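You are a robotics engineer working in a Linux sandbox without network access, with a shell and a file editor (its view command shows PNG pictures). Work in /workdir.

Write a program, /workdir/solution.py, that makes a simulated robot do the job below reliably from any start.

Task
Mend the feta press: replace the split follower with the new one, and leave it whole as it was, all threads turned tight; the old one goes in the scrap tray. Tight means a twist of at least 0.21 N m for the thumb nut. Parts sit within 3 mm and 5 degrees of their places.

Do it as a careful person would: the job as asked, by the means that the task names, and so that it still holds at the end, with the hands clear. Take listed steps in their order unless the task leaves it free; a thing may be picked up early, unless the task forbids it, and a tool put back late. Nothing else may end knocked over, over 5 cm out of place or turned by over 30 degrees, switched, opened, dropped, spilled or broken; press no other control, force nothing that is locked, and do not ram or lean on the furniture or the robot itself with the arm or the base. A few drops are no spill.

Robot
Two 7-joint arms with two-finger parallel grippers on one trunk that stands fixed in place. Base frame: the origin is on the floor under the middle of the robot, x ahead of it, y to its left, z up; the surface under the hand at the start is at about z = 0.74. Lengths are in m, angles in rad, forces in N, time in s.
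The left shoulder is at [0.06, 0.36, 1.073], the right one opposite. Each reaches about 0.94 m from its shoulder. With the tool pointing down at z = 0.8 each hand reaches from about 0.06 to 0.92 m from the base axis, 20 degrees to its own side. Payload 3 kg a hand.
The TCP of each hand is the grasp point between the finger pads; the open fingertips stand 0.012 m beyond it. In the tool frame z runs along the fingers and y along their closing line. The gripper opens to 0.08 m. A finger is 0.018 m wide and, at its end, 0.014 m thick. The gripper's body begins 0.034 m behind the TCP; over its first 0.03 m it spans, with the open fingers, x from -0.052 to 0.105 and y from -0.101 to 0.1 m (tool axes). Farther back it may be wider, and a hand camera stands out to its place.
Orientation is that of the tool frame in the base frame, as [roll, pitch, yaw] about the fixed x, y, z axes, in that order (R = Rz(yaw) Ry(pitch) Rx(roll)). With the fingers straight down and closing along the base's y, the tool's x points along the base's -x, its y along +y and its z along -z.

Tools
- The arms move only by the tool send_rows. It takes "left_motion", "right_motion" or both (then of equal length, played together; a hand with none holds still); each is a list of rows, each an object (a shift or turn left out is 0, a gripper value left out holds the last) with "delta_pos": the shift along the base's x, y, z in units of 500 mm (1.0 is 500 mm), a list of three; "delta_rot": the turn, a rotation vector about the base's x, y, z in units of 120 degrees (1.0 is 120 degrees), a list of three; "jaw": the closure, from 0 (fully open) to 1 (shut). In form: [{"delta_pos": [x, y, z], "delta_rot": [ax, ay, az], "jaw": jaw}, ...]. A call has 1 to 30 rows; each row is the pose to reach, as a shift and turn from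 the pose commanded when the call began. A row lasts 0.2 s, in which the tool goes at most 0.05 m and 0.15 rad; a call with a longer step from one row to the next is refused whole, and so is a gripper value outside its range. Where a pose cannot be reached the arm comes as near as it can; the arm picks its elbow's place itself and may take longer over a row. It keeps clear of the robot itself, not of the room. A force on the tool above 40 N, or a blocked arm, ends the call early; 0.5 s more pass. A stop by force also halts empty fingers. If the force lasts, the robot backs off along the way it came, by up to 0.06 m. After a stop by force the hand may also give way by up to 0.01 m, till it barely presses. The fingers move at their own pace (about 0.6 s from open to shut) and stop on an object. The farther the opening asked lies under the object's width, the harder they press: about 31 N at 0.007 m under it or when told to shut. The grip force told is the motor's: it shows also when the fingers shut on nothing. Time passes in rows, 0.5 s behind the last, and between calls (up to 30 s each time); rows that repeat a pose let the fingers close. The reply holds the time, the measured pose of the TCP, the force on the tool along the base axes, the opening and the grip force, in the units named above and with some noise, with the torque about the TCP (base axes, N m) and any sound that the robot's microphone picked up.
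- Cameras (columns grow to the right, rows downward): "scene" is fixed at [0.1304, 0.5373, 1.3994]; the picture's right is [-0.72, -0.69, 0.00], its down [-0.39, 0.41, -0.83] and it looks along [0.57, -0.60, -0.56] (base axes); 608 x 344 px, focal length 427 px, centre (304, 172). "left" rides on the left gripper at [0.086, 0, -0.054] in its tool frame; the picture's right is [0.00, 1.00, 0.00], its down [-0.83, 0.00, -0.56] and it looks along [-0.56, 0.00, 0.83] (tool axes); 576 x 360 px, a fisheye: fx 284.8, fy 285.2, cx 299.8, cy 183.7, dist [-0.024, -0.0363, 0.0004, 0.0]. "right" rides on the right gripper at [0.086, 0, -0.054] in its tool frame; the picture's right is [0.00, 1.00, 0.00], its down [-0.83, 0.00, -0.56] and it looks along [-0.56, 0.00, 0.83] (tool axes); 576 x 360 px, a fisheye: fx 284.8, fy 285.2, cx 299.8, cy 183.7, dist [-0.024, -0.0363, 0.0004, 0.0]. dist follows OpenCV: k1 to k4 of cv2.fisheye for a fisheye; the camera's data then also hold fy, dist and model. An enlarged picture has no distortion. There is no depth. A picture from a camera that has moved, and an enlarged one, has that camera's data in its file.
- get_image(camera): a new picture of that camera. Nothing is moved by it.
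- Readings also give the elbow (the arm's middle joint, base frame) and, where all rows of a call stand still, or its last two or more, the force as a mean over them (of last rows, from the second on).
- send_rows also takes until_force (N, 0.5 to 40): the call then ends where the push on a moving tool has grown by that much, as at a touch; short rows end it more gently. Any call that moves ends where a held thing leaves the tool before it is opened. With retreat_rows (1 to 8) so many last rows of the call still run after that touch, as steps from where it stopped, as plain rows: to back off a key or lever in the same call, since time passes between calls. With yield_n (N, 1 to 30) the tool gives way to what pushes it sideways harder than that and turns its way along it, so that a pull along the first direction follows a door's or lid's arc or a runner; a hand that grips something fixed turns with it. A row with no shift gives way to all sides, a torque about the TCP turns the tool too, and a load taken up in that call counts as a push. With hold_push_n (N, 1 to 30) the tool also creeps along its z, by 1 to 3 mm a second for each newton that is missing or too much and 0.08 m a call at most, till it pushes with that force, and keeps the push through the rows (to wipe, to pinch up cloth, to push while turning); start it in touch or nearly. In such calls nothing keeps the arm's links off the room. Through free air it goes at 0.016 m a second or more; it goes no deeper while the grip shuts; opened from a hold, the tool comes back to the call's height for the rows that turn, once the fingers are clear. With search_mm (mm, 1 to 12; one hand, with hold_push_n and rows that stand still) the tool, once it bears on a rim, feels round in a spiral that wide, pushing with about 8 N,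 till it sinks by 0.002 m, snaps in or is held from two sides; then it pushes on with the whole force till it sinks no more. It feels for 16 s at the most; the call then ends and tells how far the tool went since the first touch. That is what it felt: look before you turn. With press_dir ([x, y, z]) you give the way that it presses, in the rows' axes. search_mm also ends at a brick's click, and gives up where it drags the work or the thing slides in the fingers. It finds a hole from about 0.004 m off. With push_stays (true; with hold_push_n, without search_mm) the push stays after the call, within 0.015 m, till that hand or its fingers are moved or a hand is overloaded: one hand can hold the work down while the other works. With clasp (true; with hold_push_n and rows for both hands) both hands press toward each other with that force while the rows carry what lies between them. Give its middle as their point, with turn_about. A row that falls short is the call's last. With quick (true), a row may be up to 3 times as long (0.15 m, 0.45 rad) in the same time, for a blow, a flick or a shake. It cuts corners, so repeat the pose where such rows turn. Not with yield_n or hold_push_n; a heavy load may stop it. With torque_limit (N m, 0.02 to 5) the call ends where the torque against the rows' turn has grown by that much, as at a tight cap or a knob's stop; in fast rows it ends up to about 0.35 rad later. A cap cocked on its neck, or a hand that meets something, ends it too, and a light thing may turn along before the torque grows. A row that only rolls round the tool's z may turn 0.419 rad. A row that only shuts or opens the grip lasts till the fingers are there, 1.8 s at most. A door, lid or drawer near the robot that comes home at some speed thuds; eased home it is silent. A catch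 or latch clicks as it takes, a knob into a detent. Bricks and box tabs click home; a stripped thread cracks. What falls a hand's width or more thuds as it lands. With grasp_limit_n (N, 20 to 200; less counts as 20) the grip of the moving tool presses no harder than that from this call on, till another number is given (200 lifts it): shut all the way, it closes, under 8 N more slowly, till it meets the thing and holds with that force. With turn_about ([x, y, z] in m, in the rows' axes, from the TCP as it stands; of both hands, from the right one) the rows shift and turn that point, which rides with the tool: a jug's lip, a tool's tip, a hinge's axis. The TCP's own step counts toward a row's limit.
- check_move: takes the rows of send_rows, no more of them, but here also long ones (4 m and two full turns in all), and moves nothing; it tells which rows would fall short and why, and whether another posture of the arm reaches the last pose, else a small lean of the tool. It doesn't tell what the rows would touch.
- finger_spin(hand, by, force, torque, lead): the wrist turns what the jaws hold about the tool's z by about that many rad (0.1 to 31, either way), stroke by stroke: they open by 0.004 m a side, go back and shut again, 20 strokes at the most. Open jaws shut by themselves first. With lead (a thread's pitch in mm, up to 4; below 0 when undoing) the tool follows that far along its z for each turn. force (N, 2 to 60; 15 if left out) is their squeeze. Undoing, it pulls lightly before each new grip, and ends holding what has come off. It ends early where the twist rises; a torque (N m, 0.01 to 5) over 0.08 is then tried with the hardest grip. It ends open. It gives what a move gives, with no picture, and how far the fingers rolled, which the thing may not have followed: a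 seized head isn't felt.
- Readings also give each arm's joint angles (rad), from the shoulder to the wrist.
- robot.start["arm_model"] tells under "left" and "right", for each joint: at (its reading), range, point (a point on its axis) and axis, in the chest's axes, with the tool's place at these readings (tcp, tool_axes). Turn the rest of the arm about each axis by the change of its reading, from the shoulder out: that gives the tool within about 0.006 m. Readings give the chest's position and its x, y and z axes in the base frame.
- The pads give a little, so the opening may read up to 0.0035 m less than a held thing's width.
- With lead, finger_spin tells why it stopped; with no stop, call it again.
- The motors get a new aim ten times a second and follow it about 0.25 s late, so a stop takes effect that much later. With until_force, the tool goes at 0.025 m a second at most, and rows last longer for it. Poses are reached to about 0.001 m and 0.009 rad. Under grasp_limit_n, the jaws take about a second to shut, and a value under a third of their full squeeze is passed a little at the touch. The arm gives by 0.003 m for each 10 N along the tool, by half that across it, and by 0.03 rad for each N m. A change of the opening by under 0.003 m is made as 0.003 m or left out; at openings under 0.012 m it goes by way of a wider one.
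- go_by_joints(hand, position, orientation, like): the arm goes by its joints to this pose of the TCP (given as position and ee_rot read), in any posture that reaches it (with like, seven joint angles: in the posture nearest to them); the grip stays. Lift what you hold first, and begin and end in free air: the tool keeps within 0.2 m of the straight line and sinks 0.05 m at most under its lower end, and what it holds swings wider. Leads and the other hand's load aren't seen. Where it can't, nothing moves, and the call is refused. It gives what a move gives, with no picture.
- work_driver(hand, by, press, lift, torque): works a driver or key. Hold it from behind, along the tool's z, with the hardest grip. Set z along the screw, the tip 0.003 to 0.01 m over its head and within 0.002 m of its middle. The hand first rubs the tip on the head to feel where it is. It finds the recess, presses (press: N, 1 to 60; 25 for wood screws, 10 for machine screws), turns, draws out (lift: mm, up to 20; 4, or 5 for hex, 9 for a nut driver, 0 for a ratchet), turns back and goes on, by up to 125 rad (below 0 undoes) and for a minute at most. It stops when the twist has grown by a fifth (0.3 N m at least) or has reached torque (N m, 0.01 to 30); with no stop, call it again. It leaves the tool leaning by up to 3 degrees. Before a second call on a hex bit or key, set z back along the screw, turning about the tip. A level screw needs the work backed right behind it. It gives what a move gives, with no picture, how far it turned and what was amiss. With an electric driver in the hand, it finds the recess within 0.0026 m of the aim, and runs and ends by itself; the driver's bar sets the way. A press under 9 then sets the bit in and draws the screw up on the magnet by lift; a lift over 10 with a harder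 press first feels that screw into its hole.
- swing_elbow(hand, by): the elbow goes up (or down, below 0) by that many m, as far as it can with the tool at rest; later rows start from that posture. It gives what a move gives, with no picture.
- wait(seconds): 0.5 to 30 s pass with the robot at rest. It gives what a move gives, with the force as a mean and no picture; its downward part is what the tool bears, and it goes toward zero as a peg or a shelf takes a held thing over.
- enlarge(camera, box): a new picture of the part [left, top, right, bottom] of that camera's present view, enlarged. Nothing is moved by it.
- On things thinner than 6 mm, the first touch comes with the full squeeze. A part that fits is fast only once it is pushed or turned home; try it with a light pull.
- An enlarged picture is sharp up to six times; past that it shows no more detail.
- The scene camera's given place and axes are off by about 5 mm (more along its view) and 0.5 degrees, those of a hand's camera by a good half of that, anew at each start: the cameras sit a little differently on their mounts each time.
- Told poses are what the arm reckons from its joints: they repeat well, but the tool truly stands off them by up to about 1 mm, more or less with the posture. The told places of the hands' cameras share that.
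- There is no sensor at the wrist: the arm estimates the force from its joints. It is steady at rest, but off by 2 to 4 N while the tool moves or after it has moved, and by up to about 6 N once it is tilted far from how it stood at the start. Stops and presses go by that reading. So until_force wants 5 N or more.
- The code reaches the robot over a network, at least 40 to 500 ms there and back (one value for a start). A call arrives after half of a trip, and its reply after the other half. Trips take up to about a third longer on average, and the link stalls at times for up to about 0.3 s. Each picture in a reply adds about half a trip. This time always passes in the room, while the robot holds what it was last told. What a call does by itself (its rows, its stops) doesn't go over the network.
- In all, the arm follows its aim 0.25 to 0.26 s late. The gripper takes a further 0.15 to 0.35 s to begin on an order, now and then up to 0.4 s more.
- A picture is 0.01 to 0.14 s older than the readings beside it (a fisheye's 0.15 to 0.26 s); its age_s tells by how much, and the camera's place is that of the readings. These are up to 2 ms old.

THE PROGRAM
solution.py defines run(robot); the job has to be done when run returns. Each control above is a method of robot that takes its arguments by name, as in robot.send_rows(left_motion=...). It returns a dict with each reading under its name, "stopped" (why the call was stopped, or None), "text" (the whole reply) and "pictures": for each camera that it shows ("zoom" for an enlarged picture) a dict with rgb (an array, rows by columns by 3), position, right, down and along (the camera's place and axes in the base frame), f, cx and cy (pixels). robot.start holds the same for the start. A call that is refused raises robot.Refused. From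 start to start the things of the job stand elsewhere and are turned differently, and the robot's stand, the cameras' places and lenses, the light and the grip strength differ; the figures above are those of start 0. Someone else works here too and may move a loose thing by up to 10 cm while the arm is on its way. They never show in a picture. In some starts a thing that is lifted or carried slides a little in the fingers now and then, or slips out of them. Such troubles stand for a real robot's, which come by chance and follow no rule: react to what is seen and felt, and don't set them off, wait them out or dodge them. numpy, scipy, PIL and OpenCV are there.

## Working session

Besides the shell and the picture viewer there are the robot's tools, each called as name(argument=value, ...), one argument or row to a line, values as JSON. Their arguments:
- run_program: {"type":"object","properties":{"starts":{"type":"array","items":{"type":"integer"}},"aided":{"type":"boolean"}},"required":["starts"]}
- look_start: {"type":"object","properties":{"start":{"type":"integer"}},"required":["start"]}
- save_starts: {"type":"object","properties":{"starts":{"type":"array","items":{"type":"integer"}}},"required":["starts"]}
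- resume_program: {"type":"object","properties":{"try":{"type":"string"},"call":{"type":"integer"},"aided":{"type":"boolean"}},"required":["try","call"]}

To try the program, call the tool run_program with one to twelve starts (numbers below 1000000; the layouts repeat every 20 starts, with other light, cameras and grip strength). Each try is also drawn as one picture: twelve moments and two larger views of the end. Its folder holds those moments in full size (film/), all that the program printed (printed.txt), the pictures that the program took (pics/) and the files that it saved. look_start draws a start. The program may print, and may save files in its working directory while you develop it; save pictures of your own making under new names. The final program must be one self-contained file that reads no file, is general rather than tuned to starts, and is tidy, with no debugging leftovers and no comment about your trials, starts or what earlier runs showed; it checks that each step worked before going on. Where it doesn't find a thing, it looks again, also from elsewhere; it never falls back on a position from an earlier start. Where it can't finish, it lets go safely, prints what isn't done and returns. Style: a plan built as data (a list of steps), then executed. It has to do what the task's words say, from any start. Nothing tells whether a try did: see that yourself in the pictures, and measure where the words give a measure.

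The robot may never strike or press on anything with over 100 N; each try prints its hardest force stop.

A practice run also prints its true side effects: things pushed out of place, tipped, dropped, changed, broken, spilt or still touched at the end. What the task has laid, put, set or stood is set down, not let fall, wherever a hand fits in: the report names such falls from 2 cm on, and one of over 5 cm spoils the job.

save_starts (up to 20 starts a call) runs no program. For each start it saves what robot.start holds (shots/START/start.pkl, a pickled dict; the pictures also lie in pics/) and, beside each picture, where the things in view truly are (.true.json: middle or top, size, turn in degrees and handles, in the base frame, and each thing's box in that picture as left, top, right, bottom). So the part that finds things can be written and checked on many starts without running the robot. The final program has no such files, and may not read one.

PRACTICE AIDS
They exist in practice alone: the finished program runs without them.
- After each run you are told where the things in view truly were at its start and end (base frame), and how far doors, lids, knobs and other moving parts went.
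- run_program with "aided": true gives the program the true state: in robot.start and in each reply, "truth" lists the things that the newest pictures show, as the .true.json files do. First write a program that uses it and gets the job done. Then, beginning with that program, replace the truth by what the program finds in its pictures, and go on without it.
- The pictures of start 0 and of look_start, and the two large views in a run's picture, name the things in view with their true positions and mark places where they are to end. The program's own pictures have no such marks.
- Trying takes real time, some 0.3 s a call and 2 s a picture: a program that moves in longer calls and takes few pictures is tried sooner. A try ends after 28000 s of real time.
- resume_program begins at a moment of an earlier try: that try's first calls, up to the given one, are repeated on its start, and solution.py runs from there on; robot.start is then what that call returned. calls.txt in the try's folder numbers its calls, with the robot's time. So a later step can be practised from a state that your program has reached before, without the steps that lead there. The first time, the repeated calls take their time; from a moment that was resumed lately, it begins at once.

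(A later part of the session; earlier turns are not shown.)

```bash
cd /workdir; for s in 8 9 11 13 14 16 19; do echo "== $s"; grep "WRING\|STEP tighten" runs/012_start$s/log.txt | cut -c1-200; done
```

```text
== 8
 827.4 STEP tighten left nut
 855.7  WRING 0.09 [([0.602, -0.053, 0.828], -86.0), ([0.597, 0.022, 0.905], 117.0), ([0.607, -0.127, 0.901], -53.0)]
 871.0  WRING 0.12 [([0.602, -0.053, 0.828], -86.0), ([0.597, 0.022, 0.905], 102.0), ([0.607, -0.127, 0.901], -53.0)]
 884.8  WRING 0.12 [([0.602, -0.053, 0.828], -86.0), ([0.597, 0.022, 0.905], 96.0), ([0.607, -0.127, 0.901], -53.0)]
 898.4  WRING 0.05 [([0.602, -0.052, 0.828], -86.0), ([0.597, 0.022, 0.905], 93.0), ([0.607, -0.127, 0.901], -53.0)]
 918.4  WRING 0.06 [([0.602, -0.052, 0.828], -86.0), ([0.597, 0.022, 0.905], 88.0), ([0.607, -0.127, 0.901], -53.0)]
 935.1  WRING 0.30 [([0.602, -0.053, 0.828], -86.0), ([0.597, 0.022, 0.905], 84.0), ([0.607, -0.127, 0.901], -53.0)]
 937.5 STEP tighten right nut
 968.4  WRING 0.17 [([0.602, -0.053, 0.828], -87.0), ([0.598, 0.022, 0.905], 84.0), ([0.607, -0.128, 0.901], -64.0)]
 983.9  WRING 0.23 [([0.603, -0.053, 0.828], -87.0), ([0.599, 0.021, 0.905], 83.0), ([0.607, -0.128, 0.901], -68.0)]
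 997.6  WRING 0.24 [([0.603, -0.054, 0.828], -87.0), ([0.599, 0.021, 0.905], 83.0), ([0.606, -0.129, 0.901], -71.0)]
1019.7  WRING 0.32 [([0.603, -0.054, 0.828], -87.0), ([0.599, 0.021, 0.905], 83.0), ([0.606, -0.129, 0.901], -74.0)]
== 9
 951.3 STEP tighten left nut
1000.7  WRING 0.00 []
1045.1  WRING 0.00 []
1081.4  WRING 0.36 [([0.62, -0.066, 0.828], -85.0), ([0.613, 0.008, 0.902], 75.0), ([0.627, -0.141, 0.903], -30.0)]
1084.2 STEP tighten right nut
1125.1  WRING 0.22 [([0.62, -0.067, 0.828], -86.0), ([0.614, 0.007, 0.903], 74.0), ([0.626, -0.142, 0.903], -61.0)]
1139.4  WRING 0.29 [([0.621, -0.068, 0.828], -85.0), ([0.615, 0.007, 0.903], 74.0), ([0.627, -0.143, 0.903], -62.0)]
== 11
 867.1 STEP tighten left nut
 917.5  WRING 0.00 []
 959.4  WRING 0.00 []
1002.5  WRING 0.00 []
1021.1  WRING 0.19 [([0.604, -0.046, 0.828], -103.0), ([0.621, 0.027, 0.903], -18.0), ([0.588, -0.119, 0.903], 10.0)]
1037.1  WRING 0.30 [([0.604, -0.046, 0.828], -103.0), ([0.621, 0.027, 0.903], -25.0), ([0.588, -0.119, 0.903], 10.0)]
1039.6 STEP tighten right nut
1068.9  WRING 0.23 [([0.604, -0.046, 0.828], -103.0), ([0.621, 0.027, 0.903], -25.0), ([0.588, -0.119, 0.903], 10.0)]
1092.3  WRING 0.31 [([0.604, -0.047, 0.828], -103.0), ([0.621, 0.026, 0.903], -26.0), ([0.587, -0.12, 0.903], -5.0)]
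== 13
 824.2 STEP tighten left nut
 871.7  WRING 0.00 []
 896.1  WRING 0.38 [([0.574, 0.134, 0.828], -89.0), ([0.573, 0.209, 0.903], 59.0), ([0.575, 0.059, 0.903], 112.0)]
 898.4 STEP tighten right nut
 924.8  WRING 0.41 [([0.574, 0.134, 0.828], -89.0), ([0.573, 0.209, 0.903], 59.0), ([0.575, 0.059, 0.903], 112.0)]
== 14
 873.4 STEP tighten left nut
 929.5  WRING 0.00 []
 950.3  WRING 0.37 [([0.611, 0.009, 0.828], -98.0), ([0.621, 0.083, 0.903], 35.0), ([0.601, -0.066, 0.903], -45.0)]
 952.9 STEP tighten right nut
 983.8  WRING 0.21 [([0.611, 0.009, 0.828], -98.0), ([0.621, 0.083, 0.903], 35.0), ([0.601, -0.066, 0.903], -46.0)]
 998.1  WRING 0.19 [([0.611, 0.009, 0.828], -98.0), ([0.622, 0.083, 0.903], 35.0), ([0.601, -0.066, 0.903], -46.0)]
1018.9  WRING 0.28 [([0.611, 0.009, 0.828], -98.0), ([0.622, 0.083, 0.903], 35.0), ([0.601, -0.065, 0.903], -47.0)]
== 16
 803.9 STEP tighten left nut
 847.9  WRING 0.00 []
 874.3  WRING 0.24 [([0.607, -0.051, 0.828], -106.0), ([0.627, 0.022, 0.903], -144.0), ([0.587, -0.123, 0.903], 146.0)]
 891.9  WRING 0.22 [([0.607, -0.05, 0.828], -106.0), ([0.628, 0.022, 0.903], -153.0), ([0.587, -0.123, 0.903], 146.0)]
 908.0  WRING 0.28 [([0.607, -0.049, 0.828], -106.0), ([0.628, 0.023, 0.903], -154.0), ([0.587, -0.121, 0.903], 146.0)]
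 910.1 STEP tighten right nut
 941.6  WRING 0.31 [([0.607, -0.049, 0.828], -106.0), ([0.628, 0.023, 0.903], -154.0), ([0.586, -0.121, 0.903], 145.0)]
== 19
 955.9 STEP tighten left nut
1021.7  WRING 0.00 []
1072.9  WRING 0.00 []
1103.4  WRING 0.21 [([0.666, -0.082, 0.828], -97.0), ([0.675, -0.007, 0.903], -174.0), ([0.658, -0.156, 0.903], 137.0)]
1121.2  WRING 0.21 [([0.666, -0.082, 0.828], -97.0), ([0.675, -0.007, 0.903], -176.0), ([0.658, -0.156, 0.903], 137.0)]
1135.9  WRING 0.16 [([0.666, -0.082, 0.828], -97.0), ([0.675, -0.007, 0.903], -177.0), ([0.658, -0.156, 0.903], 137.0)]
1156.5  WRING 0.23 [([0.666, -0.082, 0.828], -97.0), ([0.675, -0.007, 0.903], -178.0), ([0.658, -0.156, 0.903], 137.0)]
1174.9  WRING 0.24 [([0.666, -0.082, 0.828], -97.0), ([0.675, -0.007, 0.903], -180.0), ([0.658, -0.156, 0.903], 137.0)]
1191.7  WRING 0.19 [([0.666, -0.082, 0.828], -97.0), ([0.675, -0.007, 0.903], 180.0), ([0.658, -0.156, 0.903], 137.0)]
1213.3  WRING 0.21 [([0.666, -0.082, 0.828], -97.0), ([0.675, -0.007, 0.903], 179.0), ([0.657, -0.156, 0.903], 137.0)]
1232.1  WRING 0.28 [([0.666, -0.082, 0.828], -97.0), ([0.675, -0.007, 0.903], 178.0), ([0.657, -0.156, 0.903], 137.0)]
1235.2 STEP tighten right nut
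1268.8  WRING 0.12 [([0.666, -0.082, 0.828], -97.0), ([0.675, -0.007, 0.903], 178.0), ([0.657, -0.156, 0.903], 136.0)]
1285.1  WRING 0.04 [([0.666, -0.082, 0.828], -97.0), ([0.675, -0.007, 0.903], 178.0), ([0.657, -0.156, 0.903], 136.0)]
1304.3  WRING 0.22 [([0.666, -0.082, 0.828], -97.0), ([0.675, -0.007, 0.903], 178.0), ([0.657, -0.156, 0.903], 134.0)]
1323.0  WRING 0.23 [([0.665, -0.082, 0.828], -97.0), ([0.675, -0.008, 0.903], 177.0), ([0.656, -0.156, 0.903], 129.0)]
1337.8  WRING 0.22 [([0.665, -0.082, 0.828], -97.0), ([0.675, -0.008, 0.903], 177.0), ([0.655, -0.156, 0.903], 127.0)]
1360.8  WRING 0.31 [([0.664, -0.08, 0.828], -99.0), ([0.675, -0.006, 0.903], 176.0), ([0.653, -0.154, 0.903], 124.0)]
```

```bash
cd /workdir; sed -n '119,165p' runs/012_start9/log.txt | cut -c1-200
```

```text
 218.0 STEP take_off right nut
 220.3   #117 l n5  [454.2, 226.2, 955.1] y0.00 e [-0.4, -0.5, 0.1] F [-1.3, -1.0, -2.4] Tz -0.1 w47.3 j7 0.13 
 222.7   #118 l n8  [419.9, 460.1, 1050.2] y0.00 e [-0.1, 0.1, 0.2] F [-1.0, -0.2, 0.2] Tz 0.23 w47.3 j7 -0.41 
 226.6   #119 r n12 o51 [625.3, -93.9, 954.5] y-0.00 e [-0.7, 0.6, -0.5] F [-3.2, -0.1, -1.9] Tz -0.06 w51.0 j7 0.60 
 227.8   #120 r n2  [625.3, -94.2, 950.8] y-0.00 e [-0.7, 0.3, -0.2] F [-2.8, -0.7, 0.4] Tz 0.05 w51.0 j7 0.61 
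 227.8  GAUGE 041_r_right_nut OK 0.81 [625.5, -94.0, 895.3] d [-0.5, 0.4, 0.3] yaw 4.9 tilt 0.6  TRUE d[-1.4, 1.0, 0.3] tilt 0
 231.1   #122 r n10  [625.5, -93.6, 909.0] y-0.00 e [-0.2, 0.4, -0.3] F [-0.7, -1.0, 3.1] Tz 0.12 w51.0 j7 0.65 
 231.1  GAUGE 042_r_right_nut OK 0.78 [625.8, -94.3, 894.7] d [0.3, -0.3, -0.6] yaw 4.9 tilt 0.3  TRUE d[-1.2, 0.7, -0.3] tilt 0
 232.8   #124 r n2  [625.6, -93.7, 909.0] y-0.00 e [-0.3, 0.6, 0.3] F [-0.5, -0.9, 3.1] Tz 0.12 w51.0 j7 0.65 
 234.0   #125 r n2  [626.0, -94.9, 908.0] y-0.00 e [0.1, -0.6, -0.7] F [-1.9, -1.8, 2.4] Tz 0.11 w51.0 j7 0.64 
 235.1   #126 r n2  [625.3, -93.5, 909.1] y-0.00 e [-0.6, 0.8, 0.4] F [-1.6, -1.2, 0.1] Tz 0.03 w51.0 j7 0.65 
 236.7   #127 r n2 o43 [625.6, -93.8, 908.6] y-0.53 e [-0.3, 0.5, -0.1] F [-1.9, -1.2, 0.5] Tz 0.0 w42.9 j7 1.14 
 236.7  GAUGE 043_r_right_nut OK 0.76 [625.7, -93.9, 894.9] d [-0.1, 0.4, 0.3] yaw 4.9 tilt 0.5  TRUE d[-1.2, 1.1, -0.1] tilt 0
 239.1   #129 r n0 o0 [625.6, -93.8, 908.6] y-0.53 e [-0.3, 0.5, -0.1] F [-2.4, -2.3, 0.9] Tz 0.01 w30.9 j7 1.13 
 241.9   #130 r n10  [625.9, -95.2, 909.6] y-2.89 e [0.0, -0.9, 0.2] F [0.2, -4.4, -0.5] Tz -0.09 w29.4 j7 -2.47 
 245.3   #131 r n10 o43 [626.0, -94.8, 910.0] y-0.26 e [0.1, -0.5, 0.6] F [-1.0, 0.1, -1.5] Tz 0.06 w43.4 j7 0.88 
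 245.3  GAUGE 044_r_right_nut OK 0.75 [622.8, -94.8, 896.0] d [-2.9, -0.9, 1.0] yaw 4.9 tilt 0.4  TRUE d[-1.1, 1.2, -0.0] tilt 0
 247.7   #133 r n0 o0 [626.1, -96.6, 909.6] y-0.26 e [0.2, -2.3, 0.2] F [-1.7, -5.7, 1.5] Tz 0.05 w31.2 j7 0.87 
 250.4   #134 r n10  [626.2, -97.3, 910.7] y-2.61 e [0.3, -3.0, 0.5] F [-5.3, -8.4, -0.2] Tz 0.0 w31.2 j7 -2.73 
 254.2   #135 r n10 o43 [625.9, -94.4, 910.3] y-0.23 e [0.0, -0.1, 0.1] F [-0.3, -1.2, 0.1] Tz 0.0 w43.2 j7 0.85 
 254.2  GAUGE 045_r_right_nut OK 0.78 [626.0, -96.0, 896.5] d [3.3, -1.2, 0.6] yaw 4.9 tilt 0.5  TRUE d[-1.9, -0.0, 0.5] tilt 0
 256.2   #137 r n0 o0 [625.7, -96.5, 909.9] y-0.23 e [-0.2, -2.2, -0.3] F [-3.5, -6.0, 0.9] Tz 0.01 w31.2 j7 0.85 
 258.9   #138 r n10  [626.1, -96.8, 911.0] y-2.59 e [0.2, -2.5, 0.0] F [-0.2, -7.3, 1.1] Tz 0.09 w31.2 j7 -2.75 
 262.7   #139 r n10 o43 [626.2, -93.8, 911.5] y-0.23 e [0.3, 0.5, 0.5] F [-0.2, -2.1, -1.1] Tz 0.04 w43.2 j7 0.86 
 262.7  GAUGE 046_r_right_nut OK 0.76 [623.4, -97.3, 896.9] d [-2.6, -1.3, 0.4] yaw 4.9 tilt 0.5  TRUE d[-0.5, 0.6, -0.1] tilt 0
 265.1   #141 r n0 o0 [626.4, -98.5, 910.6] y-0.23 e [0.5, -4.2, -0.4] F [-0.6, -8.2, 0.7] Tz 0.05 w30.7 j7 0.85 
 267.9   #142 r n10  [626.8, -98.5, 911.9] y-2.59 e [0.9, -4.2, 0.1] F [-0.3, -8.3, -1.6] Tz 0.08 w29.4 j7 -2.76 
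 271.6   #143 r n10 o43 [625.7, -94.2, 911.8] y-0.24 e [-0.2, 0.1, 0.0] F [-0.4, -0.2, 0.3] Tz 0.0 w43.4 j7 0.86 
 271.6  GAUGE 047_r_right_nut OK 0.78 [626.5, -98.0, 898.1] d [3.0, -0.6, 1.1] yaw 4.9 tilt 0.4  TRUE d[-0.5, 0.0, 0.1] tilt 0
 274.0   #145 r n0 o0 [626.4, -98.1, 912.0] y-0.24 e [0.5, -3.8, 0.2] F [-2.6, -9.9, 1.0] Tz 0.07 w29.4 j7 0.86 
 276.8   #146 r n10  [627.0, -98.3, 913.0] y-2.60 e [1.1, -4.0, 0.4] F [0.8, -9.0, -1.9] Tz 0.05 w29.4 j7 -2.75 
 280.4   #147 r n10 o43 [625.6, -93.7, 913.1] y-0.25 e [-0.3, 0.6, 0.5] F [-1.3, -1.5, -1.1] Tz -0.02 w43.4 j7 0.86 
 280.4  GAUGE 048_r_right_nut OK 0.77 [623.5, -99.5, 898.4] d [-3.0, -1.5, 0.3] yaw 4.9 tilt 0.6  TRUE d[-1.5, 0.5, -0.6] tilt 0
 282.2   #149 r n0 o0 [626.6, -98.9, 912.8] y-0.25 e [0.7, -4.6, 0.2] F [-1.2, -8.9, 0.0] Tz -0.01 w29.4 j7 0.85 
 285.0   #150 r n10  [626.4, -99.2, 913.2] y-2.60 e [0.5, -4.9, -0.1] F [-4.8, -12.2, 1.4] Tz 0.05 w29.4 j7 -2.75 
 286.4   #151 r n3  [625.4, -95.0, 955.9] y-2.60 e [-0.5, -0.7, 0.9] F [-4.1, -1.1, -12.4] Tz 0.06 w30.4 j7 -2.78 
 292.1   #152 r n22 o51 [624.1, -98.1, 954.6] y0.68 e [0.1, 0.4, 0.1] F [-2.7, -1.4, 0.1] Tz -0.06 w51.5 j7 -0.04 
 294.1   #153 r n6  [623.6, -99.3, 954.5] y-0.00 e [0.0, 0.2, 0.1] F [-2.0, 0.3, 1.5] Tz 0.07 w51.5 j7 0.60 
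 294.1  GAUGE 049_r_right_nut FAIL 0.17 [613.6, -111.5, 898.7] d [-9.9, -12.0, 0.4] yaw 4.9 tilt 0.3  TRUE d[-14.5, 32.5, -1.3] tilt 0
 296.8   #155 r n4 o80 [556.5, -24.6, 1015.4] y0.00 e [-0.5, 0.2, 0.4] F [-0.8, -1.0, 0.2] Tz 0.0 w80.1 j7 0.71 
 296.8  GAUGE 051_r_press OK 0.66 [619.4, -68.4, 749.0] d [0.9, 0.2, 0.0] yaw 5.4 tilt 0.0  TRUE d[-1.6, 0.6, 0.0] tilt 0
 296.8  SEEK 050_r_seek_press True [619.4, -68.4, 749.0] cpu 4.4
 296.8  GAUGE 052_r_right_nut OK 0.79 [626.3, -142.0, 900.2] d [-0.2, 1.1, 1.9] yaw 5.4 tilt 0.4  TRUE d[-1.6, 2.0, 0.2] tilt 0
 305.0   #159 r n5 o51 [626.3, -142.5, 956.3] y-0.00 e [-0.1, -0.5, 0.1] F [-3.5, 1.0, 1.2] Tz 0.1 w51.0 j7 0.52 
 305.0  GAUGE 053_r_right_nut OK 0.84 [627.1, -143.2, 899.7] d [0.8, -1.2, -0.6] yaw 5.4 tilt 0.5  TRUE d[-0.8, 0.8, -0.3] tilt 0
 308.2   #161 r n10  [626.6, -143.7, 913.9] y-0.00 e [-0.6, -0.4, 0.2] F [-2.4, -0.2, 1.1] Tz 0.11 w51.0 j7 0.55 
 308.2  GAUGE 054_r_right_nut OK 0.79 [627.1, -143.7, 899.4] d [-0.1, -0.5, -0.2] yaw 5.4 tilt 0.4  TRUE d[-0.9, 0.4, -0.6] tilt 0
```

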